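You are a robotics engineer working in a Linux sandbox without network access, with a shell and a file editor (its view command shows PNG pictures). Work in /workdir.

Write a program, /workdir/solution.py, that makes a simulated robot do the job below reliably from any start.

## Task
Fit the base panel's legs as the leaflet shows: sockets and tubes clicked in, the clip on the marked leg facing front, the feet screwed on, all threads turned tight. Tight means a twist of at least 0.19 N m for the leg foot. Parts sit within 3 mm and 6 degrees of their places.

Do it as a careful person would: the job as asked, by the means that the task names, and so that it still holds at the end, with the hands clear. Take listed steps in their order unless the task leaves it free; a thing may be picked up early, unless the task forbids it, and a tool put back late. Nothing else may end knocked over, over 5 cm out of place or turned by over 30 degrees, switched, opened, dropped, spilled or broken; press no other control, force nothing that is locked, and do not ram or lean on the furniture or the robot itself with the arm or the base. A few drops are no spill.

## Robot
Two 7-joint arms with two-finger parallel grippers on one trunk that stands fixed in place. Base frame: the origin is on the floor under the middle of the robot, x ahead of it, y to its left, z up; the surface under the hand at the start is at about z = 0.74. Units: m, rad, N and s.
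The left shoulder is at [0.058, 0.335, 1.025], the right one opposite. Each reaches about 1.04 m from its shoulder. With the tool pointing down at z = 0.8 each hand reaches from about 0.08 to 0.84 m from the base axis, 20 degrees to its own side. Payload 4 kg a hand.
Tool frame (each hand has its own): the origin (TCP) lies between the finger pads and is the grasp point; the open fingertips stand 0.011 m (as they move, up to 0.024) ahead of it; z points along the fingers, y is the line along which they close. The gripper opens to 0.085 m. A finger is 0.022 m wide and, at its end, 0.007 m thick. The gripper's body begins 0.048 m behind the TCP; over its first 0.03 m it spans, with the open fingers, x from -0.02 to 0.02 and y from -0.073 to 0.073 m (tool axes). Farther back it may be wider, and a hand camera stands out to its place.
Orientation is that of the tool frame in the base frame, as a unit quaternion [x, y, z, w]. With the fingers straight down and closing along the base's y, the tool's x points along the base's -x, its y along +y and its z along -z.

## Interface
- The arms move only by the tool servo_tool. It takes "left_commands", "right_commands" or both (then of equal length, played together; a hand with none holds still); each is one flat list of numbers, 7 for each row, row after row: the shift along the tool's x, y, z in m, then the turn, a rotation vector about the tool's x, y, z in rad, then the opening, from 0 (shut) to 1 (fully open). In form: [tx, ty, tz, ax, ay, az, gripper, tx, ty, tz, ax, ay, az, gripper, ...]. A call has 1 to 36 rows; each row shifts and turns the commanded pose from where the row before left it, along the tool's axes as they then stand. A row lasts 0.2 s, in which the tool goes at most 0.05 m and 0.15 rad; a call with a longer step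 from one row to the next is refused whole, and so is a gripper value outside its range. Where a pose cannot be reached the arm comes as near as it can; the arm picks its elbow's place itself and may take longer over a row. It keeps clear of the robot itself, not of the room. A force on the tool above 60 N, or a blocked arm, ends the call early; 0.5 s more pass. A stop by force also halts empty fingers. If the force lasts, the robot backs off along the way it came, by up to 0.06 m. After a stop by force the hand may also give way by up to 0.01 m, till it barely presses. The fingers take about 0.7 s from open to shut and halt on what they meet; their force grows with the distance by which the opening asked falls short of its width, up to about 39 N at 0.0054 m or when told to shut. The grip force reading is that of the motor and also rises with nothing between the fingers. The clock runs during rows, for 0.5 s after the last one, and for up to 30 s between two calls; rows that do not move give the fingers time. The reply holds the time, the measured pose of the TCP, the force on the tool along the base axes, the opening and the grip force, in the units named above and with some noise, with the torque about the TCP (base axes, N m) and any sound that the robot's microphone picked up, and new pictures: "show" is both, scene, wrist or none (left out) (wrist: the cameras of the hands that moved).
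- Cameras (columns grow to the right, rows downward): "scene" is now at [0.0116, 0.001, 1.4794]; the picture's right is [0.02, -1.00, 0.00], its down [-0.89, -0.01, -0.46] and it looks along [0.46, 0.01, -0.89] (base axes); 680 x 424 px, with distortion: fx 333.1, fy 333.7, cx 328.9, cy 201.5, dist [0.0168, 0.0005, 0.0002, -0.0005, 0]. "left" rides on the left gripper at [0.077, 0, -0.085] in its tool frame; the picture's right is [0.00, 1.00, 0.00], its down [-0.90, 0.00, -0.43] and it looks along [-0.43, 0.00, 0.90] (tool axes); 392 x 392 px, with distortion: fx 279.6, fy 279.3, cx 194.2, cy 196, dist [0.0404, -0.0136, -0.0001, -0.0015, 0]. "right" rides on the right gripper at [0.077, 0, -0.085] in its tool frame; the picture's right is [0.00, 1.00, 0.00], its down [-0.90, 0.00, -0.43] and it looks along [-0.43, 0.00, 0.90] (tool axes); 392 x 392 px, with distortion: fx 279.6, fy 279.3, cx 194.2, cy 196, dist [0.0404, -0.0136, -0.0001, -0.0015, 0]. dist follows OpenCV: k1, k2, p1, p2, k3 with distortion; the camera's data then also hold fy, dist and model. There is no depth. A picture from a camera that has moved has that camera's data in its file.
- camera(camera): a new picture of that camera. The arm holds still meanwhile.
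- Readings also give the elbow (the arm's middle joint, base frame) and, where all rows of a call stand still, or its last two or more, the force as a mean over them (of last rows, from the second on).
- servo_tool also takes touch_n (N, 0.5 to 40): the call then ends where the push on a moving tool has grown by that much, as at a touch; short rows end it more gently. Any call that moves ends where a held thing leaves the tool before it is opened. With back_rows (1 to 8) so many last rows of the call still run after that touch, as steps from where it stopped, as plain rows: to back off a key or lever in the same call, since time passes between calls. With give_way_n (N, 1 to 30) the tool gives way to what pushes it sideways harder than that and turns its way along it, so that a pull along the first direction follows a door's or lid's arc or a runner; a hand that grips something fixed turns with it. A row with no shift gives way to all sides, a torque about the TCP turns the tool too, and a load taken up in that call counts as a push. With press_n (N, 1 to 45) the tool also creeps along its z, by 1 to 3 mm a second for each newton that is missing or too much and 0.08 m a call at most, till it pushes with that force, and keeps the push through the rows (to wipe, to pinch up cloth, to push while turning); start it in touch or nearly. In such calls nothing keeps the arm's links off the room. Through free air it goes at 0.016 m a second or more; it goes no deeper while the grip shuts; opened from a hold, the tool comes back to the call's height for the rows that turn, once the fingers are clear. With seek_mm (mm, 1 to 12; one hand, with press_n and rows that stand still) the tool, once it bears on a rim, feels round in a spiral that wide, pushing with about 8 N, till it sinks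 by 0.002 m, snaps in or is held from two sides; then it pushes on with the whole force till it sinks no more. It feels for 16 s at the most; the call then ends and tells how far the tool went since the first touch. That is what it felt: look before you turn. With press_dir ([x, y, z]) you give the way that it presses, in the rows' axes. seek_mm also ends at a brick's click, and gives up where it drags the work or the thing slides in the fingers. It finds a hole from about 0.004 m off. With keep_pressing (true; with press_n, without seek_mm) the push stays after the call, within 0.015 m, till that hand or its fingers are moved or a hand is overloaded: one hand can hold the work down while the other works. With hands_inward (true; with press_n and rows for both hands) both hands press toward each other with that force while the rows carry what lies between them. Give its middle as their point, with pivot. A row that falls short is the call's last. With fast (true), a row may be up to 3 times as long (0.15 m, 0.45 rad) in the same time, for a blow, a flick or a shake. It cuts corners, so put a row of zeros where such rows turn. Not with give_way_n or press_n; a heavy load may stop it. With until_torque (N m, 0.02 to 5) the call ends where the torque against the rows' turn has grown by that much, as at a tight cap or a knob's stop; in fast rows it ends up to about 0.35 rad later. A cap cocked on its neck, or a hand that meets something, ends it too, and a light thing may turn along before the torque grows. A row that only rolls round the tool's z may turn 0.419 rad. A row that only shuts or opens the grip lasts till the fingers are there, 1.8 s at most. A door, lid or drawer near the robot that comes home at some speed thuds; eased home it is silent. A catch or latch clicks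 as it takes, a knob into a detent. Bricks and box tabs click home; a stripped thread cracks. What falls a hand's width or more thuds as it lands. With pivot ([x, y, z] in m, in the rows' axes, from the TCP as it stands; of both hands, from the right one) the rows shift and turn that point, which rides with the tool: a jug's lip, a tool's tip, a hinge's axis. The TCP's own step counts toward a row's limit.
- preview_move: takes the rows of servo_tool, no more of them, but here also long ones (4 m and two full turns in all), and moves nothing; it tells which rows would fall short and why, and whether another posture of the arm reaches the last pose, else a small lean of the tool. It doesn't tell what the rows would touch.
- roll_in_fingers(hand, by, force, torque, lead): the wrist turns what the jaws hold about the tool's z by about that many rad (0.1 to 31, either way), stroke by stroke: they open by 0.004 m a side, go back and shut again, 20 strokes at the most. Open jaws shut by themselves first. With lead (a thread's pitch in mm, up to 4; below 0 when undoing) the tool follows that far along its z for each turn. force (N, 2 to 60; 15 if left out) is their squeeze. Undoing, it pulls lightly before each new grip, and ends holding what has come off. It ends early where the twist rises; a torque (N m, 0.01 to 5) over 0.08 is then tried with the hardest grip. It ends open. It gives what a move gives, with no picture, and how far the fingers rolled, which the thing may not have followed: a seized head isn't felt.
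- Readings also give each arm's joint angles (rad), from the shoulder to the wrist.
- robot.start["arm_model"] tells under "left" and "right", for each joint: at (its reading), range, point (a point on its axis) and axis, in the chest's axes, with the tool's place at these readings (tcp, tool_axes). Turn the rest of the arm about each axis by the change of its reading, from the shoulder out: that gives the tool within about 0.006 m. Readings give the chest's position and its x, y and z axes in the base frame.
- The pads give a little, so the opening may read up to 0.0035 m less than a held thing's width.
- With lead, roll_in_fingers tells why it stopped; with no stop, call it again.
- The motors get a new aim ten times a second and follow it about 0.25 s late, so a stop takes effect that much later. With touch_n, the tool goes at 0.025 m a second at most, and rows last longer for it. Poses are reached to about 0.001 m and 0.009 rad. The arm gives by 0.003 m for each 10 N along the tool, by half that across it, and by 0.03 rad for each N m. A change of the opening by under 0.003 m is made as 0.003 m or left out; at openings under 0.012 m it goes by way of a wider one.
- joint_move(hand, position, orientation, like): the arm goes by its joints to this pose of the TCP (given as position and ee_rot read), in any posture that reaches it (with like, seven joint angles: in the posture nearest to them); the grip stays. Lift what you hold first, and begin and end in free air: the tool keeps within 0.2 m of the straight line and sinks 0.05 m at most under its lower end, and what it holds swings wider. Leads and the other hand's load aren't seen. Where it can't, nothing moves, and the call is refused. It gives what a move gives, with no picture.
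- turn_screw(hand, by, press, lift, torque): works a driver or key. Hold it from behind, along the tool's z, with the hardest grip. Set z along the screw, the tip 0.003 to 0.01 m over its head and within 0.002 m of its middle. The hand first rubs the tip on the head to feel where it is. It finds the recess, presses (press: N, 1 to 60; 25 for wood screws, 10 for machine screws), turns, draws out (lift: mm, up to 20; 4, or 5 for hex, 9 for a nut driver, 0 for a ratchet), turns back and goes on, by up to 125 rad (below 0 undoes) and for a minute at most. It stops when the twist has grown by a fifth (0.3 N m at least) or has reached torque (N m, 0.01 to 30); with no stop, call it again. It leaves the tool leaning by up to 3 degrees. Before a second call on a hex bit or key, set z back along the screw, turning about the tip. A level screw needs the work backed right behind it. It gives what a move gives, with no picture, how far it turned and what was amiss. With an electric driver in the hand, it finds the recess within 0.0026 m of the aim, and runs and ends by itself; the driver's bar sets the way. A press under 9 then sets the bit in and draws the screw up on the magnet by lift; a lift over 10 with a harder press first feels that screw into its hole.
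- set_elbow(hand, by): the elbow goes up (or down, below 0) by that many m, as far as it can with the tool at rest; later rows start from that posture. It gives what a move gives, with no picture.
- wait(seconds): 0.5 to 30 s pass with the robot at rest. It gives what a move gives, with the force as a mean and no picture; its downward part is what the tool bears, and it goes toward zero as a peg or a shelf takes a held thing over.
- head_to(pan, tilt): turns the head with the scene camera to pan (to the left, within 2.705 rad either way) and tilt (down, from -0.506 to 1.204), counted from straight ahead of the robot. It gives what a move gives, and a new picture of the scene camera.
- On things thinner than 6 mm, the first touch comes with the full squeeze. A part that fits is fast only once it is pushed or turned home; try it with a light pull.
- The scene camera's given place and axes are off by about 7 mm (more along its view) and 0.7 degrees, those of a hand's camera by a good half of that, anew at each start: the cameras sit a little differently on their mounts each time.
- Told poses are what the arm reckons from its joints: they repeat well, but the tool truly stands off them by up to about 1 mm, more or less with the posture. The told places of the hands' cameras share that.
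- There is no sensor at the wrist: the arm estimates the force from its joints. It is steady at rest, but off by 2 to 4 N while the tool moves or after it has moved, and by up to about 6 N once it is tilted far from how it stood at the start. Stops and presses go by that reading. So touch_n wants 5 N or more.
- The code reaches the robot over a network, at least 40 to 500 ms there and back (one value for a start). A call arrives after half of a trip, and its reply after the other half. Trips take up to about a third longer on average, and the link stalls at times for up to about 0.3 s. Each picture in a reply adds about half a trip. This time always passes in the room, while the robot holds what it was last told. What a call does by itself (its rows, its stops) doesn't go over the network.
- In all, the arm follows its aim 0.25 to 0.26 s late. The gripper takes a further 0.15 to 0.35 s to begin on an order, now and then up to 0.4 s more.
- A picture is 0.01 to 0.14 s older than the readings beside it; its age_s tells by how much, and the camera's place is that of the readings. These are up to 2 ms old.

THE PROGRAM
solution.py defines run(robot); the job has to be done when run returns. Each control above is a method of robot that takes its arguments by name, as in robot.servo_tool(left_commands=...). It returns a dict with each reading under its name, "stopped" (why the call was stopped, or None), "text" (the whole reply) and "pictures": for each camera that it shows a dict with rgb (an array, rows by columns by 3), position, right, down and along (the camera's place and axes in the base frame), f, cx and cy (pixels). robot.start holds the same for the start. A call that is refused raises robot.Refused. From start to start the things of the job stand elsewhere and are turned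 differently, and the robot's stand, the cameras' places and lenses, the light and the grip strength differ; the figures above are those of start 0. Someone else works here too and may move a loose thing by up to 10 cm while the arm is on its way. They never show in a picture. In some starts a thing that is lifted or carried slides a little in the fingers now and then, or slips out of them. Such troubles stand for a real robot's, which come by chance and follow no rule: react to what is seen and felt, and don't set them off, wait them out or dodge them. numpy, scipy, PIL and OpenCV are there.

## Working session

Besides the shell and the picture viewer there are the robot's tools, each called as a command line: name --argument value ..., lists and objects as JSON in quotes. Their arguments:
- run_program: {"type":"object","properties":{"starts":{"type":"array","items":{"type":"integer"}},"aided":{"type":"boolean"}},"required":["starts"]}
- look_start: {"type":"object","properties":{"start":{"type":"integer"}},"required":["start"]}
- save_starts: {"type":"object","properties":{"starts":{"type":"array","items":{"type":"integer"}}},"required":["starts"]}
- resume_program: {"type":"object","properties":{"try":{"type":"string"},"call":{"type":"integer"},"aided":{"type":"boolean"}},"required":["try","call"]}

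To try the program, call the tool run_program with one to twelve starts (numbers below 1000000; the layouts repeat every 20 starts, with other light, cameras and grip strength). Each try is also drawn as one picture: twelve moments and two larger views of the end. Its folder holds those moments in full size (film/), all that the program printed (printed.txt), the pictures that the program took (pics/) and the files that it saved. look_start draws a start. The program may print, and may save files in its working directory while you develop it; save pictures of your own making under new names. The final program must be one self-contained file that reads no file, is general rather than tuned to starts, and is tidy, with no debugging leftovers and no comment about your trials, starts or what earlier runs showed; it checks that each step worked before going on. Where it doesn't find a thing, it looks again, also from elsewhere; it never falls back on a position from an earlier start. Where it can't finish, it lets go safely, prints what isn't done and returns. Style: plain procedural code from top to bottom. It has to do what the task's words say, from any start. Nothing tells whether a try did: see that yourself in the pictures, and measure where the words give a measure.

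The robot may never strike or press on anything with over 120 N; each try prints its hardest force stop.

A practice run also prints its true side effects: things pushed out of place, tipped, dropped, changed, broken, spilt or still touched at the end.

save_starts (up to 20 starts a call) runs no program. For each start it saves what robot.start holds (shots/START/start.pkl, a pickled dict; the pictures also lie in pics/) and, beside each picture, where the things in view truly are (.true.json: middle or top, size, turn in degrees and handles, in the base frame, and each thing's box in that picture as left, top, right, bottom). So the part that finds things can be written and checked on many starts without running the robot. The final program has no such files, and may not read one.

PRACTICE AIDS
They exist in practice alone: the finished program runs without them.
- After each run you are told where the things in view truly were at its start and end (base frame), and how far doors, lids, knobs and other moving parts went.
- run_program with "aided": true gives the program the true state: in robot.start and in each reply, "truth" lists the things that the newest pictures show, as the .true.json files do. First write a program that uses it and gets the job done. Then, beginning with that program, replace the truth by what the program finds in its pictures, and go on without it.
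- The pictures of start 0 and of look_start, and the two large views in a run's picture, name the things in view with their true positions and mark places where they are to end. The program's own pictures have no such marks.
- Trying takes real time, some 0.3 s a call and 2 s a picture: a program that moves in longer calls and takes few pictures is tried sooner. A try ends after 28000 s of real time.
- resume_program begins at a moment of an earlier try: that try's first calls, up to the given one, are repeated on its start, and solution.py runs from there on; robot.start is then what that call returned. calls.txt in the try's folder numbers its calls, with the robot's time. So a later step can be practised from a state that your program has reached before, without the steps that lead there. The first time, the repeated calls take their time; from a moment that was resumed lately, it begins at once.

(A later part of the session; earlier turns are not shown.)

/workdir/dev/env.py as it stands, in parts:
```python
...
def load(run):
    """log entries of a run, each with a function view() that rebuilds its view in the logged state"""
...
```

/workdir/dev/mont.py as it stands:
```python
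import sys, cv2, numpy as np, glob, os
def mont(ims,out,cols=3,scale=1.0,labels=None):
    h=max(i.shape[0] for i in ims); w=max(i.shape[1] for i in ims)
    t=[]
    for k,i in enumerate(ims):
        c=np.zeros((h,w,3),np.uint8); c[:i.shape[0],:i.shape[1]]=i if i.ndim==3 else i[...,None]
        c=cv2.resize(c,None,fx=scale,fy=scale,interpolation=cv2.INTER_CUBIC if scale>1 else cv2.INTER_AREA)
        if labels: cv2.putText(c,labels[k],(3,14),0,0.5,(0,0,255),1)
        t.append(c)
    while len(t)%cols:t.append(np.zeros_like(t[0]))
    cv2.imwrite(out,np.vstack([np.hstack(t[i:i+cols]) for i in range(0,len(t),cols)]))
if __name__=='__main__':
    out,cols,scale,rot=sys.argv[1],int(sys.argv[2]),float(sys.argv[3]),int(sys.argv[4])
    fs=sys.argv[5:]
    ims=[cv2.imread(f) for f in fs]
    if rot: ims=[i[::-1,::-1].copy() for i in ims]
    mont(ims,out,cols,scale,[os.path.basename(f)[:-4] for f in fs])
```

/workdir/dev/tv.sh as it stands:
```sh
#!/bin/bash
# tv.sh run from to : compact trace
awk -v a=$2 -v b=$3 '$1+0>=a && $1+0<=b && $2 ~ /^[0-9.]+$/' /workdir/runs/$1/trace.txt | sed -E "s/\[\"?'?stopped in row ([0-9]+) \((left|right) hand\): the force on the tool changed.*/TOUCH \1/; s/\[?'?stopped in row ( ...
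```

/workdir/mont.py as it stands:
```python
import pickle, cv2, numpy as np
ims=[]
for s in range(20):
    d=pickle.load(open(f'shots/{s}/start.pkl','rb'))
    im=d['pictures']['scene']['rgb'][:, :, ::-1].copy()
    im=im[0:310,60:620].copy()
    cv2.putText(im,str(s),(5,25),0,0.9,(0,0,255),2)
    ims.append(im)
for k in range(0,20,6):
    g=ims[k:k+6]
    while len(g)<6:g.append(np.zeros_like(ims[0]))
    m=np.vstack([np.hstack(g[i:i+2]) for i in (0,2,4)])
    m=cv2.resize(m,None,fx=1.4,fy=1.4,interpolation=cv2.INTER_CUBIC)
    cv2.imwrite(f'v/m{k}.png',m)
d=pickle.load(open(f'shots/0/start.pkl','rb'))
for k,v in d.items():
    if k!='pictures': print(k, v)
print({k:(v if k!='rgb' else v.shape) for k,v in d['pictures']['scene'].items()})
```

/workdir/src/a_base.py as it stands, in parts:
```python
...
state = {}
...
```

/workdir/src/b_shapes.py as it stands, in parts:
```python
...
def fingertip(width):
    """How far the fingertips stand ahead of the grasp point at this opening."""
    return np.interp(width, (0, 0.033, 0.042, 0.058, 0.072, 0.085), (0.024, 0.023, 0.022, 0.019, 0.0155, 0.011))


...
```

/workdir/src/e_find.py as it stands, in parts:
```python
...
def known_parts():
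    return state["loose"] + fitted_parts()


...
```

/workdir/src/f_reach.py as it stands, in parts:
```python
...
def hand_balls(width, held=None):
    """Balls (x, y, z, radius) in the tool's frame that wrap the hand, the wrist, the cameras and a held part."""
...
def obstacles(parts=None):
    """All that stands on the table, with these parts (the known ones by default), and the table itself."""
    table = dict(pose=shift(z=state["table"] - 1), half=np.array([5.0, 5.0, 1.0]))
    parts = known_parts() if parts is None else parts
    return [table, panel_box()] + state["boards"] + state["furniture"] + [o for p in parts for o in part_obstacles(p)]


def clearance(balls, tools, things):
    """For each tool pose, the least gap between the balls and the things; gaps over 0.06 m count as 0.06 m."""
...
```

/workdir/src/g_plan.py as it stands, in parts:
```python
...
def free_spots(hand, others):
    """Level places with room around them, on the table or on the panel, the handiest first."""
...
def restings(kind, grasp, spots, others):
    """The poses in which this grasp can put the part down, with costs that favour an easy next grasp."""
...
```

View /workdir/runs/023_start29/film.png

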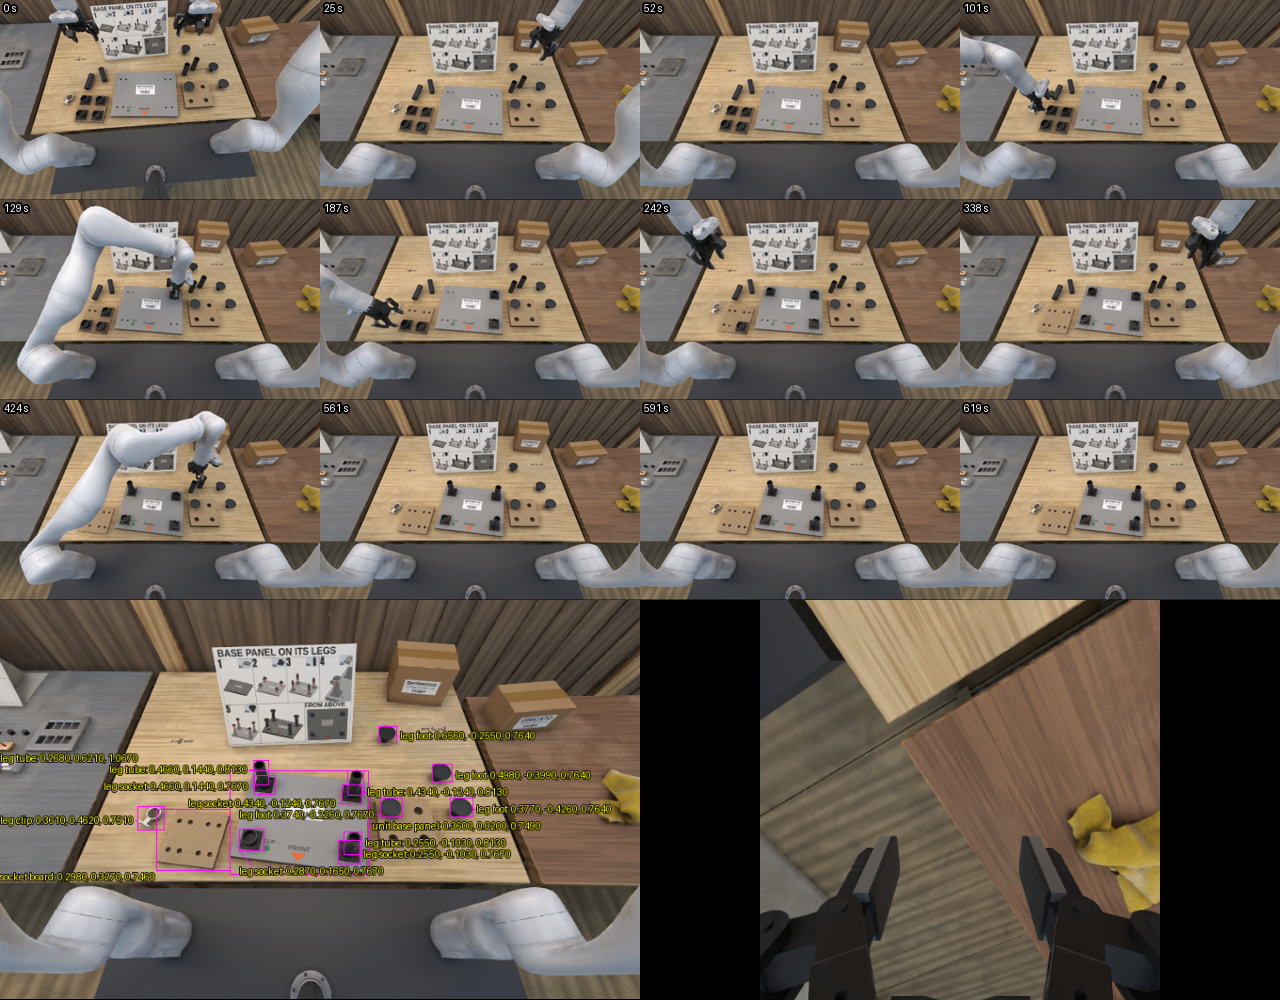

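```bash
cd /workdir/dev && cat env.py; cat > t_tmp.py <<'EOF'
from env import *
import pickle
L=pickle.load(open('/workdir/runs/023_start29/log.pkl','rb'))
S.state.update(L['snaps'][251]) if 'S' in globals() else state.update(L['snaps'][251])
held=state['held']; others=known_parts()
sp=free_spots('left',others); print(sp)
print(held['grip'], held['width'], fingertip(held['width']))
poses,costs=restings('tube',held,sp,others); print(len(poses),costs.min())
tools=poses@inv(held['grip'])
print(clearance(hand_balls(held['width']),tools,obstacles([])[:2]).max())
EOF
OPENBLAS_NUM_THREADS=1 python t_tmp.py; cd ..; grep -n "!! \|=====\|take\|grip \|put_down\|locate\|panel d\|set_in" runs/023_start30/trace.txt | cut -c1-170 | awk -F: '{$1=""; print}' | head -150
```

```text
import sys,glob,pickle,time,os
sys.path.insert(0,'/workdir/dev')
from mont import mont
exec(''.join(open(f).read() for f in sorted(glob.glob('/workdir/src/[a-y]_*.py'))),globals())
np.set_printoptions(precision=4, suppress=True, linewidth=170)
def tool_of(r,h): return frame(Rotation.from_quat(r[h+'_ee_rot']).as_matrix(), r[h+'_position'])
def reset(): state.clear(); state.update(mounts={},casts={},table=0.74,fitted={},held=None,marked=None,failed=[],hand=None,pending=None)
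def load010(s):
    L=pickle.load(open(f'/workdir/runs/010_start{s}/log.pkl','rb')); reset(); V=[]
    for e in L:
        c=e['cam']; v=make_view(c,e['pic'],*(() if c=='scene' else (tool_of(e['reading'],c),e['reading'][c+'_grip_width'])))
        v['tag']=e['tag']; v['truth']=e['truth']; V.append(v)
    return V
def show(view,items=(),scale=2,crop=None,hidden=True):
    im=np.clip(np.dstack([view['blue'],view['green'],view['red']])*190,0,255).astype(np.uint8)
    if hidden: im[view['hidden']&~(cv2.erode(view['hidden'].astype(np.uint8),np.ones((3,3)))>0)]=(255,0,0)
    im=cv2.resize(im,None,fx=scale,fy=scale,interpolation=cv2.INTER_CUBIC)
    for faces,pose in items:
        rel=inv(camera_pose(view))@pose
        for layer,solids in faces:
            p,n=outline(view,solids,rel)
            if not len(p): continue
            uv=pinhole(view,apply(rel,p)); g,c=find_edges(view,layer,uv,n,2)
            for q,gg,cc in zip(uv,g,c): cv2.circle(im,tuple(int(k) for k in np.round(((q+.5)*scale-.5)*8)),6,(0,255,0) if cc>.3 and abs(gg)<0.6 else (0,0,255),-1,cv2.LINE_AA,3)
    if crop is not None:
        c,h=crop; im=cv2.getRectSubPix(im,(int(2*h*scale),)*2,tuple(float(k) for k in np.clip(c,0,np.array(view['size'][::-1])-1)*scale))
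    return im
def calib(V):
    g=guess_panel(V[0]); state['panel']=fit_pose(V[:1],panel_faces(),g,[.02,.02,0,0,0,.1])[0]
    return calibrate([v for v in V if v['tag'] in('scene','cal')])
def true_parts(T):
    out=[]
    for t in T:
        k=t['name'].split()[-1]; c=np.array(t['centre']); y=np.radians(t['yaw']); ti=np.radians(t['tilt'])
        if k not in SOLIDS: continue
        if k=='tube': p=shift(*c)@spin(y)@pitch(-ti)@shift(z=-0.05)
        elif k=='foot': p=shift(*c)@spin(y)@pitch(-ti)@shift(z=-0.024)
        elif k=='socket': p=shift(*c)@spin(y)@shift(z=-0.009)
        else: p=shift(*c)@spin(y)@shift(0,0.0102,-0.011)
        out.append(dict(kind=k,pose=p,tilt=t['tilt']))
    return out
def visible(v,pose,m=30):
    uv=project(v,pose[None,:3,3])[0]; return (uv>m).all() and (uv<np.array(v['size'][::-1])-m).all() and not is_hidden(v,uv[None])[0] and (inv(camera_pose(v))@pose)[2,3]>0.05
import json
def world_from_truth(s):
    th={}
    for c in ('scene','left','right'):
        for t in json.load(open(f'/workdir/shots/{s}/pics/000_{c}.true.json'))['things']: th[(t['name'],tuple(t['centre']))]=t
    T=list(th.values()); reset(); P=[t for t in T if 'panel' in t['name']][0]
    state.update(chest=np.array([0,0,1.025]),fitted={},panel=shift(*P['centre'])@shift(z=.009)@spin(np.radians(P['yaw'])),loose=true_parts(T),top=dict(pose=shift(.6,0,.7),half=np.array([.42,.62,.04])))
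    state['boards']=[dict(pose=shift(*t['centre'])@spin(np.radians(t['yaw'])),half=np.array(t['size'])/2) for t in T if 'board' in t['name']]
    lf=[t for t in T if t['name']=='leaflet']; c,y=(lf[0]['centre'],lf[0]['yaw']) if lf else ([P['centre'][0]+(0.33 if abs(abs(P['yaw'])-90)>30 else 0.29),P['centre'][1]],-90)
    lean = shift(x=LEAFLET_FACE[0, 0]) @ pitch(np.arctan2(-LEAFLET_FACE[0, 0], LEAFLET_FACE[2, 2]))
    state['furniture']=[dict(pose=shift(c[0],c[1],.74)@spin(np.radians(y+90))@lean@shift(0.06,0,0.141),half=np.array([0.06, 0.21, 0.141]))]
    for p in state['loose']: p.update(merit=1,odds=1,views=2)

def load(run):
    """log entries of a run, each with a function view() that rebuilds its view in the logged state"""
    D=pickle.load(open(f'/workdir/runs/{run}/log.pkl','rb'))
    fs=sorted(f for f in glob.glob(f'/workdir/runs/{run}/pics/*.png') if not os.path.basename(f).startswith('000'))
    J=[json.load(open(f[:-4]+'.json')) for f in fs]; k=0
    for e in D['log']:
        while not (fs[k].endswith(e['cam']+'.png') and norm(np.array(J[k]['position'])-e['pic']['position'])<2e-4): k+=1
        e['file']=fs[k]; k+=1
    return D['log']
import copy
def view_of(e,restore=True):
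    if restore: state.clear(); state.update(copy.deepcopy(e['state']))
    c=e['cam']; pic=dict(e['pic'],rgb=cv2.imread(e['file'])[...,::-1])
    return make_view(c,pic,*(() if c=='scene' else (tool_of(e['reading'],c),e['reading'][c+'_grip_width'])))
[[0.46   0.27   0.7402]
 [0.52   0.27   0.7402]
 [0.55   0.27   0.7402]
 [0.55   0.3    0.7402]
 [0.4    0.03   0.7582]
 [0.34   0.03   0.7582]
 [0.49   0.39   0.7402]
 [0.34   0.     0.7582]
 [0.49   0.42   0.7402]
 [0.55   0.42   0.7402]]
[[-0.3672 -0.0074 -0.9301  0.045 ]
 [ 0.0028 -1.      0.0068  0.0001]
 [-0.9302 -0.0001  0.3672 -0.0067]
 [ 0.      0.      0.      1.    ]] 0.033 0.023
120 inf
0.0014887513
   34   79.0 ===== socket loose ssssttttcffff cpu 10
   34   79.0 take left [0.3589 0.295  0.7637] tilt 0 leg 0 cost 0.1
   36   88.0 locate 1 merit 0.97 err [ 0.4 -0.3  0.3] tilt 0.1/0 yaw -89.9 n 13
   38   95.0 locate 2 merit 0.97 err [ 0.  -0.3  0.3] tilt 0.4/0 yaw -89.9 n 13
   43  104.4 grip slant 0 lean 0 w 0.0419 f 36.3 [ 0.5196  0.1277 -0.1221]
   45  106.8 see_grip d [-0.8 -0.1  0.1] [0.  0.5 0.3] err [-0.4 -0.   0.1] tilt 0.8/0 yaw 89.9
   45  106.8 set_in 1 180
   47  111.7 see_grip d [ 0.2 -0.3  0. ] [ 0.  -0.3  0.1] err [-0.8 -0.4 -0. ] tilt 0.1/1 yaw -0.3
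   47  111.7 panel d [0.  0.3] 0.0 err [-0.4  0.5] -0.4
   50  118.1 set_in -> True h 1.2
   55  126.7 panel d [ 0.3 -0.4] -0.0 err [-0.1  0.1] -0.4
   55  126.7 ===== socket loose sssttttcffff cpu 13
   55  126.7 take left [0.3589 0.3802 0.763 ] tilt 0 leg 0 cost 0.2
   57  132.8 locate 1 merit 0.95 err [-0.3 -0.3  0.8] tilt 0.3/0 yaw 0.2 n 12
   59  135.8 locate 2 merit 0.95 err [-0.2 -0.4  1.4] tilt 0.3/0 yaw 0.1 n 12
   64  144.8 grip slant 0 lean 0 w 0.0419 f 36.7 [-0.0946 -0.4611 -0.166 ]
   66  147.2 see_grip d [-0.1 -0.2  1.3] [ 0.1 -0.4 -0.1] err [-0.5 -0.2 -0.2] tilt 0.3/0 yaw 0.2
   66  147.2 set_in 3 180
   68  152.2 see_grip d [-0.  -0.  -0.5] [ 0.  -0.1 -0. ] err [-0.1  0.3  0. ] tilt 0.1/1 yaw 0.5
   68  152.2 panel d [-0.1  0. ] 0.0 err [-0.2  0.1] -0.4
   71  158.9 set_in -> True h 1.6
   76  167.5 panel d [0.2 0.1] -0.0 err [0.1 0.2] -0.5
   76  167.5 ===== socket loose ssttttcffff cpu 15
   76  167.5 take left [0.2734 0.2947 0.7631] tilt 0 leg 0 cost 0.4
   78  172.8 locate 1 merit 0.87 err [-0.1  0.4  1.2] tilt 0.1/0 yaw 0.0 n 11
   80  177.9 locate 2 merit 0.93 err [-0.2  0.5  0.9] tilt 0.2/0 yaw 0.1 n 11
   85  186.6 grip slant 6 lean 6 w 0.0419 f 37.1 [-0.046  -0.5223  1.2111]
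   87  189.0 see_grip d [-0.4 -0.5  0.6] [ 0.1 -0.1  0. ] err [-0.7  0.  -0.1] tilt 0.2/0 yaw 0.1
   87  189.0 set_in 0 0
   89  196.2 see_grip d [ 0.3 -0.2 -0.2] [0.  0.1 0. ] err [-0.6 -0.3 -0.2] tilt 0.2/0 yaw 0.3
   89  196.2 panel d [-0.6 -0.3] 0.0 err [-0.6 -0.1] -0.4
   92  202.6 set_in -> True h 1.4
   97  211.4 panel d [0.2 0.2] -0.0 err [-0.3  0.1] -0.4
   97  211.4 ===== socket loose sttttcffff cpu 16
   97  211.4 take left [0.2737 0.3798 0.7634] tilt 0 leg 2 cost 0.8
   99  216.8 locate 1 merit 0.94 err [-0.   0.6  0.3] tilt 0.1/0 yaw 0.2 n 10
  101  219.9 locate 2 merit 0.93 err [-0.2  0.5  0.5] tilt 0.7/0 yaw 0.1 n 10
  106  228.8 grip slant 17 lean 18 w 0.0419 f 36.4 [-0.0256 -0.1145  0.0389]
  108  231.2 see_grip d [-0.9 -0.2  0.8] [ 0.  -1.   0.1] err [-0.8  0.1 -0.2] tilt 0.3/0 yaw 0.0
  108  231.2 set_in 2 0
  110  239.1 see_grip d [-0.4 -0.1 -0.4] [-0.  -0.2  0.1] err [-0.9 -0.3  0.3] tilt 0.2/0 yaw -0.1
  110  239.1 panel d [ 0.2 -0.5] -0.1 err [-0.2 -0.3] -0.5
  115  246.9 see_grip d [-2.7 -0.   2.8] [-0.4  6.9 -0.4] err [-5.2 -0.5  4.1] tilt 7.0/1 yaw -0.2
  120  253.3 see_grip d [-0.6  0.2 -0.4] [-0.  -0.1  0.1] err [-6.1  0.1  3.5] tilt 0.1/4 yaw 0.3
  121  255.4 set_in -> False h 30.8
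  121  255.4 set_in 2 180
  123  260.8 see_grip d [ 5.6 -0.  -1.4] [-0.   2.2 -0. ] err [-0.7 -0.4  2.2] tilt 2.2/4 yaw -89.7
  123  260.8 panel d [0. 0.] 0.0 err [-0.2 41.7] 0.5
  128  268.6 see_grip d [-0.2  0.2  0.2] [-0.   1.1 -0.1] err [-1.3 -0.3  2.5] tilt 1.2/4 yaw -89.6
  129  270.6 set_in -> False h 30.3
  129  270.6 set_in 2 180
  131  276.1 see_grip d [-1.4 -0.1 -2.4] [ 0.  -5.   0.1] err [-1.7  0.2  0.4] tilt 4.9/5 yaw 0.9
  131  276.1 panel d [ 1.5 -9.7] -0.3 err [ 1.3 32. ] 0.2
  136  283.9 see_grip d [ 0.3 -0.   0.4] [ 0.  -0.5  0.1] err [-1.5  0.1  0.7] tilt 0.9/0 yaw 0.3
  137  301.4    set_in/press {'press_n'  12, 'seek_mm'  3} p [0.305  0.14   0.7987] F [-2.4  3.2  6.8] M [-0.02 -0.31  0.1 ] w 0.0419 j7 0.091 ['the left tool went sin
  138  302.9 set_in -> False h 32.0
  138  302.9 set_in 2 0
  140  308.3 see_grip d [ 1.4 -0.2  0.9] [0.3 6.4 0.1] err [-0.7 -0.1  2.2] tilt 6.2/1 yaw 89.8
  140  308.3 panel d [0. 0.] 0.0 err [ 0.3 34. ] 0.2
  145  316.2 see_grip d [-0.1 -0.1  0.5] [ 0.   1.6 -0. ] err [-0.5 -0.3  2.4] tilt 1.7/3 yaw -89.7
  146  333.7    set_in/press {'press_n'  12, 'seek_mm'  3} p [0.3089 0.1436 0.7981] F [ 0.3 -0.7  7.9] M [-0.01  0.17 -0.13] w 0.0419 j7 -0.45 ['the left tool went sin
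  147  335.2 set_in -> False h 31.3
  147  335.2 set_in 2 0
  149  340.9 see_grip d [-1.   0.1 -2.2] [-0.  -2.2  0.1] err [-1.9 -0.6  0.4] tilt 2.2/2 yaw -0.2
  149  340.9 panel d [ 0.4 -2.6] 0.0 err [ 0.7 31.4] 0.2
  154  348.5 see_grip d [0.  0.1 0.3] [ 0.  -0.3  0. ] err [-1.4 -0.3  0.6] tilt 0.6/0 yaw -0.1
  155  366.0    set_in/press {'press_n'  12, 'seek_mm'  3} p [0.3033 0.136  0.7977] F [-2.1 -0.1  7.6] M [-0.06 -0.21 -0.01] w 0.0419 j7 0.066 ['the left tool went sin
  156  367.5 set_in -> False h 32.0
  156  367.5 !! fit_next the socket does not go in
  161  379.8 put_down
  164  387.5    put_down/slide {'touch_n'  6} p [0.3634 0.057  0.7985] F [-0.5 -1.   0. ] M [ 0.01 -0.1   0.22] w 0.0419 j7 0.475 ["stopped in row 7 (left hand)  the f
  166  390.6 ===== socket loose ttttcfffs cpu 21
  166  390.6 take left [0.37   0.06   0.7793] tilt 0 leg 2 cost 0.0
  168  394.2 locate 1 merit 0.96 err [-0.3 -0.3  0.3] tilt 0.2/0 yaw 0.1 n 9
  170  397.1 locate 2 merit 0.96 err [-0.2 -0.2  0.3] tilt 0.5/0 yaw 0.2 n 9
  175  406.0 grip slant 1 lean 0 w 0.0419 f 36.8 [ 0.1051 -0.1091  0.2086]
  177  408.4 see_grip d [-0.6 -0.2  0.3] [ 0.  -0.1  0.1] err [-1.5  0.2 -0.6] tilt 0.3/0 yaw 0.2
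  177  408.4 set_in 2 0
  179  412.3 see_grip d [ 0.3 -0.2 -0.5] [ 0.1 -0.3 -0. ] err [-1.  -0.4 -0.2] tilt 0.1/0 yaw 0.4
  179  412.3 panel d [ 0.2 -0. ] -0.0 err [0.  0.1] 0.1
  182  418.7 set_in -> True h 1.6
  187  427.2 panel d [0.  0.3] -0.0 err [0.  0.4] 0.1
  187  427.2 ===== tube loose ttttcfff cpu 23
  187  427.2 take left [ 0.5939 -0.3839  0.7557] tilt 90 leg 0 cost 3.0
  189  436.9 locate 1 merit 0.80 err [ 0.7 -1.1 -0.1] tilt 90.0/90 n 8
  191  444.2 !! locate the tube is not where it was
  191  444.2 !! take the tube is not where it was
  191  444.2 !! fit_next the tube is not where it was
  195  456.4 ===== tube loose ttttcfff cpu 26
  195  456.4 take right [ 0.5935 -0.3836  0.7562] tilt 90 leg 0 cost 3.2
  198  465.8 locate 1 merit 0.95 err [ 0.2 -0.9  0.1] tilt 89.9/90 n 8
  200  470.2 locate 2 merit 0.96 err [ 0.1 -0.7  0.6] tilt 90.1/90 n 8
  205  479.1 grip slant 48 lean 42 w 0.0328 f 36.6 [0.1243 0.4195 0.247 ]
  207  481.1 see_grip d [ 0.6 -0.1 -0.3] [-0.  -0.1 -0.4] err [ 0.7  0.3 -1. ] tilt 90.0/90
  207  481.1 set_in 0 225
  209  486.9 see_grip d [-0.7 -0.2  2.1] [ 0.  -1.3  0.1] err [0.1 0.2 0.2] tilt 1.5/0
  209  486.9 panel d [-0.6  0. ] -0.2 err [-0.6  0.4] -0.1
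  212  494.4 set_in -> True h 0.6
  216  502.0 panel d [ 0.2 -0.5] 0.3 err [-0.4 -0.1] 0.2
  221  510.2 grip slant 0 lean 0 w 0.0328 f 37.0 [ 0.9598 -0.4994  0.3422]
  227  521.6 panel d [0.3 0. ] -0.1 err [-0.  -0.1] 0.1
  227  521.6 ===== tube loose tttcfff cpu 31
  227  521.6 take left [0.4942 0.2673 0.7553] tilt 90 leg 2 cost 3.7
  232  538.0 locate 1 merit 0.91 err [-0.2  0.7 -0. ] tilt 90.2/90 n 7
  234  541.0 locate 2 merit 0.91 err [-0.2  0.7 -0.2] tilt 90.4/90 n 7
  239  550.3 grip slant 24 lean 66 w 0.0328 f 36.8 [-0.3601  0.1066 -0.0803]
  241  552.2 see_grip d [ 0.6  0.6 -1.3] [-0.1  0.8  0. ] err [ 0.2 -0.4 -1. ] tilt 89.6/90
  241  552.2 put_down
  244  561.4    put_down/slide {'touch_n'  6} p [0.496  0.2516 0.8101] F [ 2.3  0.2 -0.2] M [-0.3   0.22 -0.53] w 0.0328 j7 1.918 ["stopped in row 7 (left hand)  the f
  246  564.5 ===== tube loose ttcffft cpu 35
  246  564.5 take left [0.49   0.24   0.7903] tilt 0 leg 1 cost 0.0
  248  573.6 locate 1 merit 0.97 err [0.7 0.2 0.6] tilt 0.2/0 n 7
  250  577.3 locate 2 merit 0.97 err [ 1.1 -0.   1.5] tilt 0.4/0 n 7
  255  586.8 grip slant 0 lean 0 w 0.0328 f 36.4 [-0.2574 -0.4844 -0.4357]
  257  588.8 see_grip d [-0.   0.3  0.1] [ 0.1 -0.9 -1.6] err [ 1.6  0.5 -1.2] tilt 1.3/0
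  257  588.8 set_in 1 210
  259  594.4 see_grip d [-0.2 -0.1 -1.1] [-0.  -0.1 -0.7] err [ 2.4 -0.3 -2.7] tilt 0.1/1
  259  594.4 panel d [0.3 0.4] 0.0 err [0.2 0.4] 0.1
  262  601.5 set_in -> True h 3.9
  267  610.6 panel d [ 0.1 -0.1] -0.0 err [0.3 0.3] 0.1
  267  610.6 ===== tube loose ttcfff cpu 41
  267  610.6 take left [0.5114 0.363  0.7554] tilt 90 leg None cost 5.4
  269  618.7 locate 1 merit 0.96 err [-1.5  0.2 -0.8] tilt 90.2/90 n 6
  271  621.6 locate 2 merit 0.94 err [-1.7  0.3 -0.9] tilt 90.7/90 n 6
  276  630.8 grip slant 37 lean 54 w 0.0328 f 36.7 [-0.4847 -0.1496  0.1912]
  278  632.9 see_grip d [ 0.3  0.1 -1.9] [-0.   0.5  0. ] err [ 0.4  0.3 -0.3] tilt 90.2/90
  278  632.9 set_in 2 135
  280  639.3 see_grip d [ 0.4 -0.1 -1. ] [-0.   0.1  0.1] err [ 0.4 -0.2 -0.9] tilt 0.5/0
  280  639.3 panel d [ 0.2 -0.1] 0.0 err [0.5 0.2] 0.1
  283  646.4 set_in -> True h 2.3
  287  654.3 panel d [-0.6  0. ] 0.1 err [-0.1  0.3] 0.2
  292  663.1 grip slant 0 lean 0 w 0.0328 f 37.0 [0.3816 0.752  0.6422]
  297  671.8 panel d [ 0.4 -0. ] -0.0 err [0.3 0.3] 0.1
  297  671.8 ===== tube loose tcfff cpu 45
  297  671.8 take left [ 0.4957 -0.2542  0.7561] tilt 90 leg None cost 6.2
  299  677.6 locate 1 merit 0.97 err [-0.1  0.  -1. ] tilt 90.0/90 n 5
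  301  681.1 locate 2 merit 0.91 err [-0.4  0.4 -0.6] tilt 90.0/90 n 5
  306  689.8 grip slant 12 lean 102 w 0.0324 f 36.4 [ 0.7522 -0.1613  0.479 ]
  308  691.7 see_grip d [-1.1 -0.1 -1.4] [-0.   0.8 -0.2] err [-0.4  0.1 -1.4] tilt 90.9/90
  308  691.7 put_down
  312  705.9    put_down/slide {'touch_n'  6} p [ 0.4517 -0.0357  0.7906] F [ 2.4  0.6 -0.7] M [-0.35  0.26  0.21] w 0.0324 j7 -1.176 ["stopped in row 7 (left hand)  t
  314  709.0 ===== tube loose cffft cpu 48
  314  709.0 take left [ 0.46   -0.03    0.7744] tilt 90 leg 3 cost 3.2
  316  712.2 locate 1 merit 0.74 err [3.3 2.7 0.5] tilt 89.9/90 n 5
  318  720.9 locate 2 merit 0.82 err [-1.5 -0.2  0.5] tilt 90.3/90 n 5
  323  729.2 grip slant 48 lean 42 w 0.0324 f 36.8 [0.1566 0.2317 0.5521]
  325  731.2 see_grip d [ 0.3  0.3 -0.4] [-0.   0.2 -0.5] err [ 0.6  0.1 -1.6] tilt 90.0/90
  325  731.2 set_in 3 105
  327  736.2 see_grip d [ 0.1 -0.5 -0.1] [0.  0.1 0.7] err [ 0.5 -0.4 -1.7] tilt 0.6/0
  327  736.2 panel d [ 0.3 -0.2] -0.0 err [0.6 0.1] 0.1
```

View /workdir/runs/023_start30/film.png

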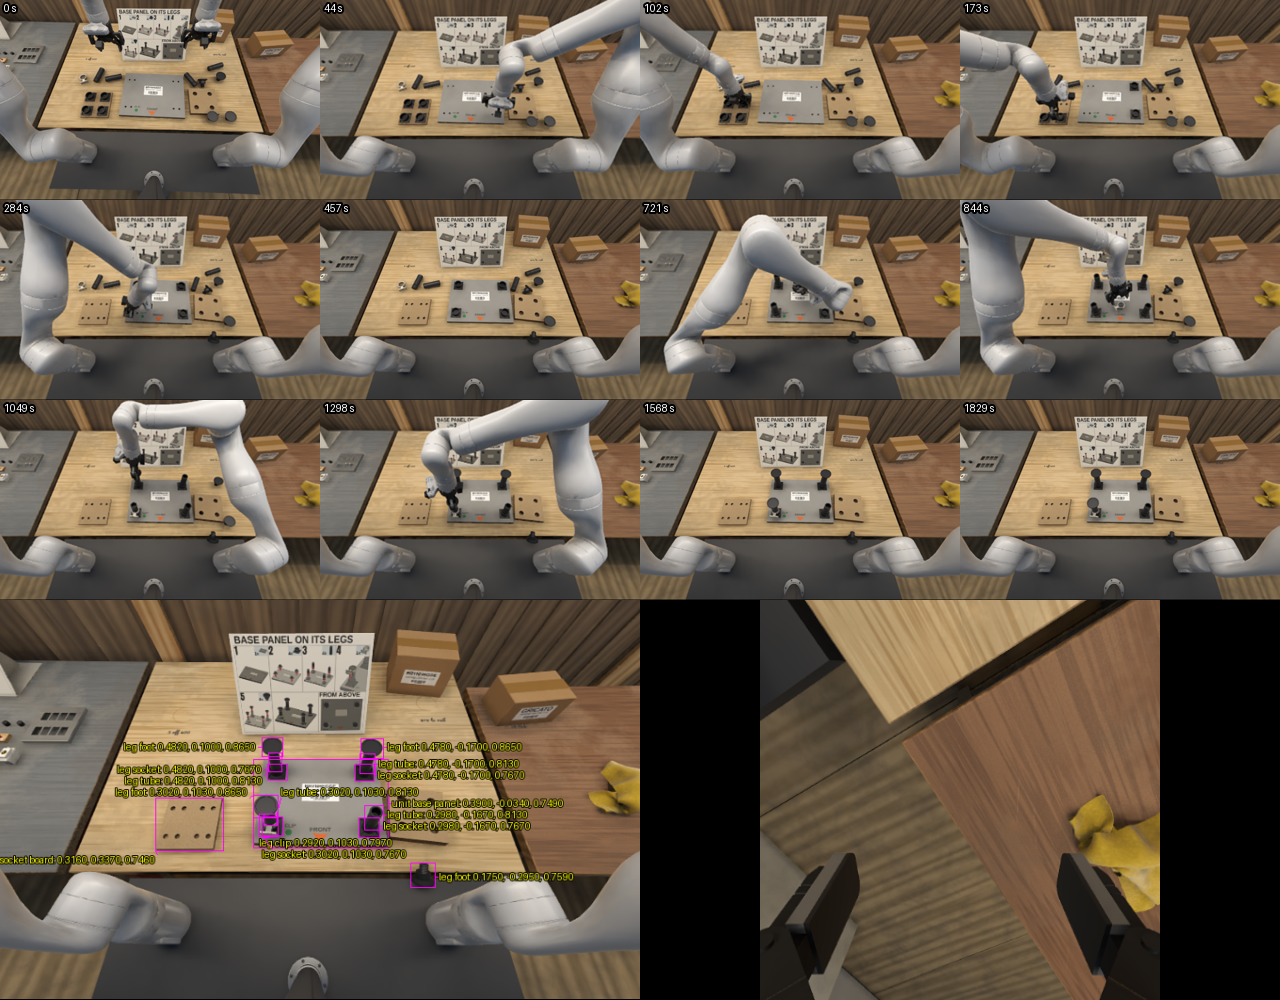

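```bash
cd /workdir && dev/tv.sh 023_start30 106 131 260; sed -n '108,124p' runs/023_start30/calls.txt | cut -c1-220
```

```text
 106 228.8 grip slant 17 lean 18 w 0.0419 f 36.4 [-0.0256 -0.1145 0.0389]
 108 231.2 see_grip d [-0.9 -0.2 0.8] [0. -1. 0.1] err [-0.8 0.1 -0.2] tilt 0.3/0 yaw 0.0
 108 231.2 set_in 2 0
 109 239.1 hover slant 17 [0. 0.029 0.039]
 110 239.1 see_grip d [-0.4 -0.1 -0.4] [-0. -0.2 0.1] err [-0.9 -0.3 0.3] tilt 0.2/0 yaw -0.1
 110 239.1 panel d [0.2 -0.5] -0.1 err [-0.2 -0.3] -0.5
 110 239.1 seat 2 [-0.1 -0.] [0.3003 0.153 0.7583]
 113 244.9 lower/slide {touch_n: 7} p [0.2996 0.1485 0.8003] F [-1.3 -0.2 0.3] M [-0.06 -0.21 -0.14] w 0.0419 j7 0.093 TOUCH 4
 114 246.9 lower/press {press_n: 12} p [0.3 0.1491 0.7991] F [-2. 1. 12.] M [-0.17 -0.21 -0.09] w 0.0419 j7 0.091
 115 246.9 see_grip d [-2.7 -0. 2.8] [-0.4 6.9 -0.4] err [-5.2 -0.5 4.1] tilt 7.0/1 yaw -0.2
 116 248.6 off lift/slide 2 [1. -0.3 3.9] [0.001 -0. 0.001] q0 [0.478 0.635 -0.511 2.126 0.681 0.815 0.091] q [0.475 0.627 -0.518 2.122 0.67 0.827 0.101] model [0.37 0.65 0.84 0.11] [0.3 0.149 0.807] [0.01 0.29 -0.96]
 118 251.4 lower/slide {touch_n: 7} p [0.2996 0.142 0.8003] F [0.2 -0.1 -0.4] M [-0.07 -0.04 0.19] w 0.0419 j7 0.054 TOUCH 4
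 119 253.3 lower/press {press_n: 12} p [0.2995 0.1427 0.8] F [-0.8 2.1 11.8] M [-0.14 0. 0.14] w 0.0419 j7 0.054
 120 253.3 see_grip d [-0.6 0.2 -0.4] [-0. -0.1 0.1] err [-6.1 0.1 3.5] tilt 0.1/4 yaw 0.3
 121 255.4 off lift/slide 4 [2.9 -0.2 3.2] [0.001 0.003 -0.001] q0 [0.583 0.696 -0.485 2.037 0.668 0.96 0.054] q [0.567 0.651 -0.51 2.019 0.628 1.011 0.093] model [0.4 0.61 1.03 0.11] [0.3 0.143 0.825] [0.02 0.4 -0.92]
 121 255.4 set_in -> False h 30.8
 121 255.4 set_in 2 180
 122 260.8 hover slant 23 [-0.03 0.002 0.04]
 123 260.8 see_grip d [5.6 -0. -1.4] [-0. 2.2 -0.] err [-0.7 -0.4 2.2] tilt 2.2/4 yaw -89.7
 123 260.8 panel d [0. 0.] 0.0 err [-0.2 41.7] 0.5
 123 260.8 seat 2 [-0.1 -0.] [0.3003 0.153 0.7583]
 126 266.6 lower/slide {touch_n: 7} p [0.3076 0.1522 0.8003] F [-1. 0.3 1.] M [-0.14 -0.13 -0.01] w 0.0419 j7 -0.466 TOUCH 5
 127 268.6 lower/press {press_n: 12} p [0.3071 0.1521 0.7999] F [-2. 1.2 11.1] M [-0.13 -0.18 0.02] w 0.0419 j7 -0.468
 128 268.6 see_grip d [-0.2 0.2 0.2] [-0. 1.1 -0.1] err [-1.3 -0.3 2.5] tilt 1.2/4 yaw -89.6
 129 270.6 off lift/slide 4 [2.5 0. 4.] [-0.001 -0.001 0.003] q0 [0.26 0.709 -0.278 1.925 -0.014 0.932 -0.468] q [0.251 0.665 -0.284 1.911 -0.024 0.991 -0.466] model [0.43 0.09 1.01 -0.61] [0.307 0.152 0.826] [-0.43 0.02 -0.9]
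 129 270.6 set_in -> False h 30.3
 129 270.6 set_in 2 180
 130 276.1 hover slant 27 [0. 0.03 0.039]
 131 276.1 see_grip d [-1.4 -0.1 -2.4] [0. -5. 0.1] err [-1.7 0.2 0.4] tilt 4.9/5 yaw 0.9
 131 276.1 panel d [1.5 -9.7] -0.3 err [1.3 32.] 0.2
 131 276.1 seat 2 [-0.1 -0.] [0.3026 0.1438 0.7583]
108 231.4 s camera
109 239.1 s servo_tool
110 239.4 s camera
111 242.1 s servo_tool
112 243.3 s servo_tool
113 244.9 s servo_tool
114 246.9 s servo_tool
115 247.2 s camera
116 248.6 s servo_tool
117 249.7 s servo_tool
118 251.4 s servo_tool
119 253.3 s servo_tool
120 253.6 s camera
121 255.4 s servo_tool
122 260.8 s servo_tool
123 261.1 s camera
124 263.8 s servo_tool
```

```bash
cd /workdir/dev && cat t_see.py; cat > t_tmp.py <<'EOF'
from env import *
L=load('023_start30')
ims=[]
for e in L:
    if 105<=e['n']<=131:
        T=e['truth']; P=[t for t in T if 'panel' in t['name']]; S=[t for t in T if 'socket' in t['name'] and 'board' not in t['name']]
        print(e['n'],e['stack'][-2:],[ (np.round(p['centre'],4),p['yaw'],p['tilt']) for p in P],[(np.round(s['centre'],4),s['yaw'],s['tilt']) for s in S if s['centre'][1]>0.05 and s['centre'][0]<0.4])
        ims.append(cv2.resize(cv2.imread(e['file']),(500,500)))
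cv2.imwrite('../v/tmp.png',np.vstack([np.hstack(ims[:3]),np.hstack(ims[3:6])]))
EOF
OPENBLAS_NUM_THREADS=1 python t_tmp.py
```

```text
from env import *
# t_see.py RUN n1 n2 ...: pictures with the believed outlines
L={e['n']:e for e in load(sys.argv[1])}; ims=[]
for n in sys.argv[2:]:
    e=L[min(L,key=lambda k:abs(k-int(n)))]; v=view_of(e)
    items=[(faces_of(p['kind'],p['pose']),p['pose']) for p in known_parts()+held_parts(v)]
    im=show(v,items,scale=1.5 if e['cam']!='scene' else 1.4,hidden=False); cv2.putText(im,str(e['n']),(5,20),0,.7,(0,255,255),2); ims.append(im)
h=max(i.shape[0] for i in ims); cv2.imwrite('/workdir/v/see.png',np.hstack([np.pad(i,((0,h-i.shape[0]),(0,4),(0,0))) for i in ims]))
108 ['take', 'look'] [(array([0.387, 0.016, 0.749]), -91.0, 0)] [(array([0.273, 0.38 , 0.861]), -90.0, 0)]
110 ['set_in', 'look'] [(array([0.387, 0.016, 0.749]), -91.0, 0)] [(array([0.3  , 0.182, 0.807]), 89.0, 0)]
115 ['set_in', 'look'] [(array([ 0.387, -0.026,  0.749]), -92.0, 0)] [(array([0.3  , 0.151, 0.777]), 89.0, 1)]
120 ['set_in', 'look'] [(array([ 0.387, -0.026,  0.749]), -92.0, 0)] [(array([0.3  , 0.147, 0.778]), 88.0, 4)]
123 ['set_in', 'look'] [(array([ 0.387, -0.026,  0.749]), -92.0, 0)] [(array([0.277, 0.154, 0.808]), 178.0, 4)]
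128 ['set_in', 'look'] [(array([ 0.387, -0.026,  0.749]), -92.0, 0)] [(array([0.302, 0.152, 0.778]), 178.0, 4)]
131 ['set_in', 'look'] [(array([ 0.387, -0.026,  0.749]), -92.0, 0)] [(array([0.301, 0.181, 0.809]), 88.0, 5)]
```

View /workdir/v/tmp.png

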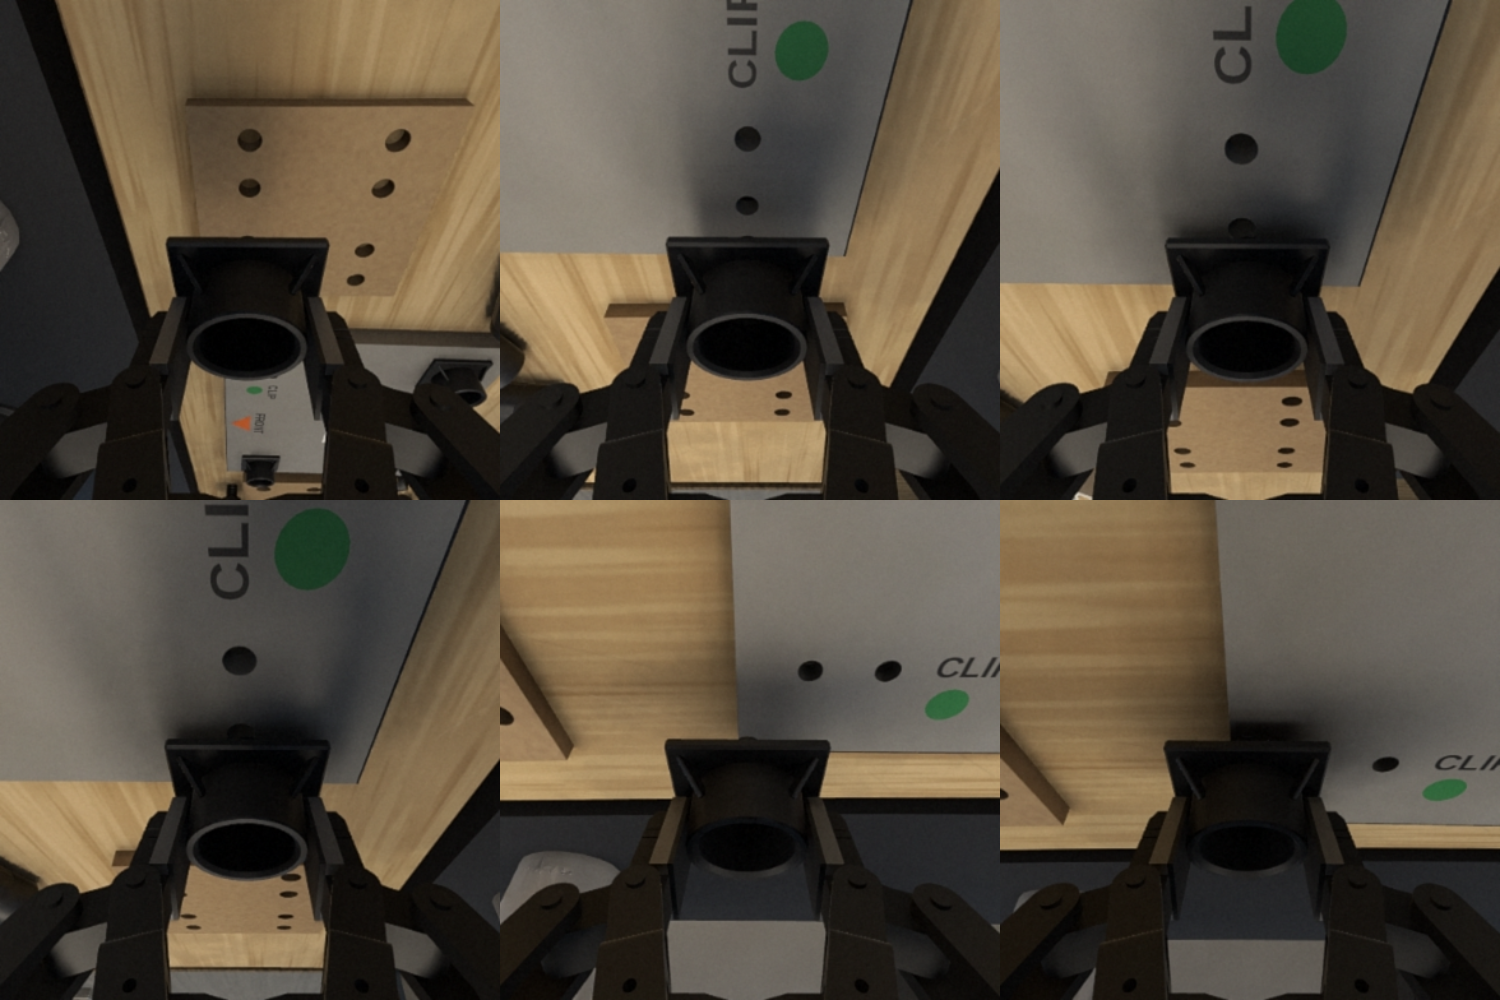

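```bash
cd /workdir/dev && cat > t_tmp.py <<'EOF'
from env import *
L=load('023_start30')
last={}
for e in L:
    T=e['truth']
    for nm in ('panel','foot board'):
        for t in T:
            if nm in t['name']:
                k=(tuple(np.round(t['centre'],3)),t['yaw'])
                if nm not in last or norm(np.array(last[nm][0])-k[0])>0.002 or abs(last[nm][1]-k[1])>1: print(e['n'],e['stack'][-3:],nm,np.array(k[0]),k[1]); last[nm]=k
    F=[t for t in T if t['name']=='leg foot' and t['centre'][0]<0.28 and t['centre'][1]>-0.34 and t['centre'][1]<-0.2]
    for t in F:
        k=(tuple(np.round(t['centre'],3)),t['tilt'])
        if last.get('f')!=k: print(e['n'],'foot',np.array(k[0]),k[1]); last['f']=k
print(L[-1]['state']['top'])
EOF
OPENBLAS_NUM_THREADS=1 python t_tmp.py; cd ..; ls runs/023_start30/ runs/023_start30/film; cat runs/023_start30/printed.txt | head -30; dev/tv.sh 023_start30 110 113 400
```

```text
6 ['work', 'first_survey', 'look_over_table'] panel [0.387 0.016 0.749] -91.0
6 foot [ 0.246 -0.3    0.764] 0
9 ['looks_at', 'look_at', 'look'] foot board [ 0.345 -0.27   0.752] -90.0
115 ['bring_to_leg', 'set_in', 'look'] panel [ 0.387 -0.026  0.749] -92.0
115 foot [ 0.176 -0.305  0.759] 127
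120 foot [ 0.175 -0.305  0.759] 131
123 foot [ 0.175 -0.305  0.759] 132
140 ['bring_to_leg', 'set_in', 'look'] panel [ 0.388 -0.028  0.749] -92.0
154 ['bring_to_leg', 'set_in', 'look'] foot board [ 0.338 -0.307  0.752] -97.0
160 ['work', 'survey', 'look_over_table'] panel [ 0.39  -0.034  0.749] -91.0
160 foot [ 0.175 -0.304  0.759] 132
232 foot [ 0.175 -0.303  0.759] 132
234 foot [ 0.175 -0.303  0.759] 131
241 foot [ 0.175 -0.303  0.759] 132
345 foot [ 0.175 -0.302  0.759] 132
365 foot [ 0.175 -0.303  0.759] 132
379 foot [ 0.175 -0.302  0.759] 132
457 foot [ 0.175 -0.301  0.759] 132
507 foot [ 0.175 -0.299  0.759] 132
566 foot [ 0.175 -0.298  0.759] 132
590 foot [ 0.175 -0.297  0.759] 132
607 foot [ 0.175 -0.297  0.759] 131
609 foot [ 0.175 -0.297  0.759] 132
615 foot [ 0.175 -0.297  0.759] 131
620 foot [ 0.175 -0.297  0.759] 132
639 foot [ 0.175 -0.297  0.759] 131
641 foot [ 0.175 -0.297  0.759] 132
645 foot [ 0.175 -0.297  0.759] 131
647 foot [ 0.175 -0.297  0.759] 132
666 foot [ 0.175 -0.296  0.759] 132
671 foot [ 0.175 -0.296  0.759] 131
673 foot [ 0.175 -0.296  0.759] 132
709 foot [ 0.175 -0.296  0.759] 131
711 foot [ 0.175 -0.296  0.759] 132
716 foot [ 0.175 -0.295  0.759] 132
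735 foot [ 0.175 -0.295  0.759] 131
737 foot [ 0.175 -0.295  0.759] 132
741 foot [ 0.175 -0.295  0.759] 131
748 foot [ 0.175 -0.295  0.759] 132
754 foot [ 0.175 -0.295  0.759] 131
756 foot [ 0.175 -0.295  0.759] 132
{'pose': array([[1.    , 0.    , 0.    , 0.59  ],
       [0.    , 1.    , 0.    , 0.0225],
       [0.    , 0.    , 1.    , 0.6903],
       [0.    , 0.    , 0.    , 1.    ]]), 'half': array([0.405 , 0.5975, 0.05  ])}
runs/023_start30/:
calls.txt
film
film.png
log.pkl
pics
printed.txt
solution.py
trace.txt

runs/023_start30/film:
00_0s.png
01_44s.png
02_102s.png
03_173s.png
04_284s.png
05_457s.png
06_721s.png
07_844s.png
08_1049s.png
09_1298s.png
10_1568s.png
11_1829s.png
Setback: the socket does not go in.
Setback: the tube is not where it was.
Setback: the fingers have missed the clip.
Setback: no foot is in sight and in reach.
Setback: no foot is in sight and in reach.
Setback: no foot is in sight and in reach.
Setback: no foot is in sight and in reach.
Setback: no foot is in sight and in reach.
Setback: no foot is in sight and in reach.
Setback: no foot is in sight and in reach.
Not fitted: 1 x foot.
fitted 12 t 1828.6 calls 761
 110 239.1 see_grip d [-0.4 -0.1 -0.4] [-0. -0.2 0.1] err [-0.9 -0.3 0.3] tilt 0.2/0 yaw -0.1
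 110 239.1 panel d [0.2 -0.5] -0.1 err [-0.2 -0.3] -0.5
 110 239.1 seat 2 [-0.1 -0.] [0.3003 0.153 0.7583]
 113 244.9 lower/slide {touch_n: 7} p [0.2996 0.1485 0.8003] F [-1.3 -0.2 0.3] M [-0.06 -0.21 -0.14] w 0.0419 j7 0.093 TOUCH 4
```

```bash
cd /workdir/dev && cat > t_jump.py <<'EOF'
import pickle,glob,sys,numpy as np
for d in sorted(glob.glob('/workdir/runs/'+sys.argv[1])):
    try: L=pickle.load(open(d+'/log.pkl','rb'))['log']
    except Exception: continue
    last={}; out=[]
    for e in L:
        for t in (e.get('truth') or []):
            if any(k in t['name'] for k in ('panel','board','leaflet')):
                c=np.r_[t['centre'][:2],np.radians(t['yaw'])*0.1]
                if t['name'] in last:
                    dd=c-last[t['name']]; dd[2]=(dd[2]+0.1*np.pi)%(0.2*np.pi)-0.1*np.pi
                    if np.linalg.norm(dd)>0.006: out.append(f"{e['n']} {e['stack'][-2]} {t['name'][-10:]} {(dd[:2]*1e3).round()} {np.degrees(dd[2]*10):.0f}")
                last[t['name']]=c
    if out: print(d.split('/')[-1],out)
EOF
python t_jump.py '0[12]*'; grep -h "!! " ../runs/023_*/trace.txt | grep -v "fit_next\|make_fast" | cut -c13- | sort | uniq -c
```

```text
011_start3 ['106 fit base panel [4. 5.] -2']
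016_start10 ['596 make_fast base panel [-18.  -9.] -7']
016_start9 ['541 make_fast base panel [-19.  -9.] -7']
021_start15 ['434 make_fast base panel [-16. -23.] -11']
023_start29 ['128 set_in base panel [-5. -9.] -2']
023_start30 ['115 set_in base panel [  0. -42.] -1', '154 set_in foot board [ -7. -37.] -7', '160 survey base panel [ 2. -6.] 1']
      1 !! click_home the socket has not clicked in
      1 !! close_on the fingers have missed the clip
      1 !! close_on the fingers have missed the foot
      2 !! close_on the fingers have missed the tube
      1 !! go the foot has slipped out of the fingers
      5 !! go the tube has slipped out of the fingers
      1 !! hover the foot has slipped out of the fingers
      3 !! hover the tube has slipped out of the fingers
      2 !! locate the tube is not where it was
      1 !! look_at the hand has no room there
      1 !! play the foot has slipped out of the fingers
      5 !! play the tube has slipped out of the fingers
      2 !! put_down the tube has slipped out of the fingers
      8 !! put_down there is no place to put the tube down
      1 !! set_in the foot has slipped out of the fingers
      3 !! set_in the tube has slipped out of the fingers
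      1 !! take the fingers have missed the clip
      1 !! take the fingers have missed the foot
      2 !! take the fingers have missed the tube
      2 !! take the tube is not where it was
```

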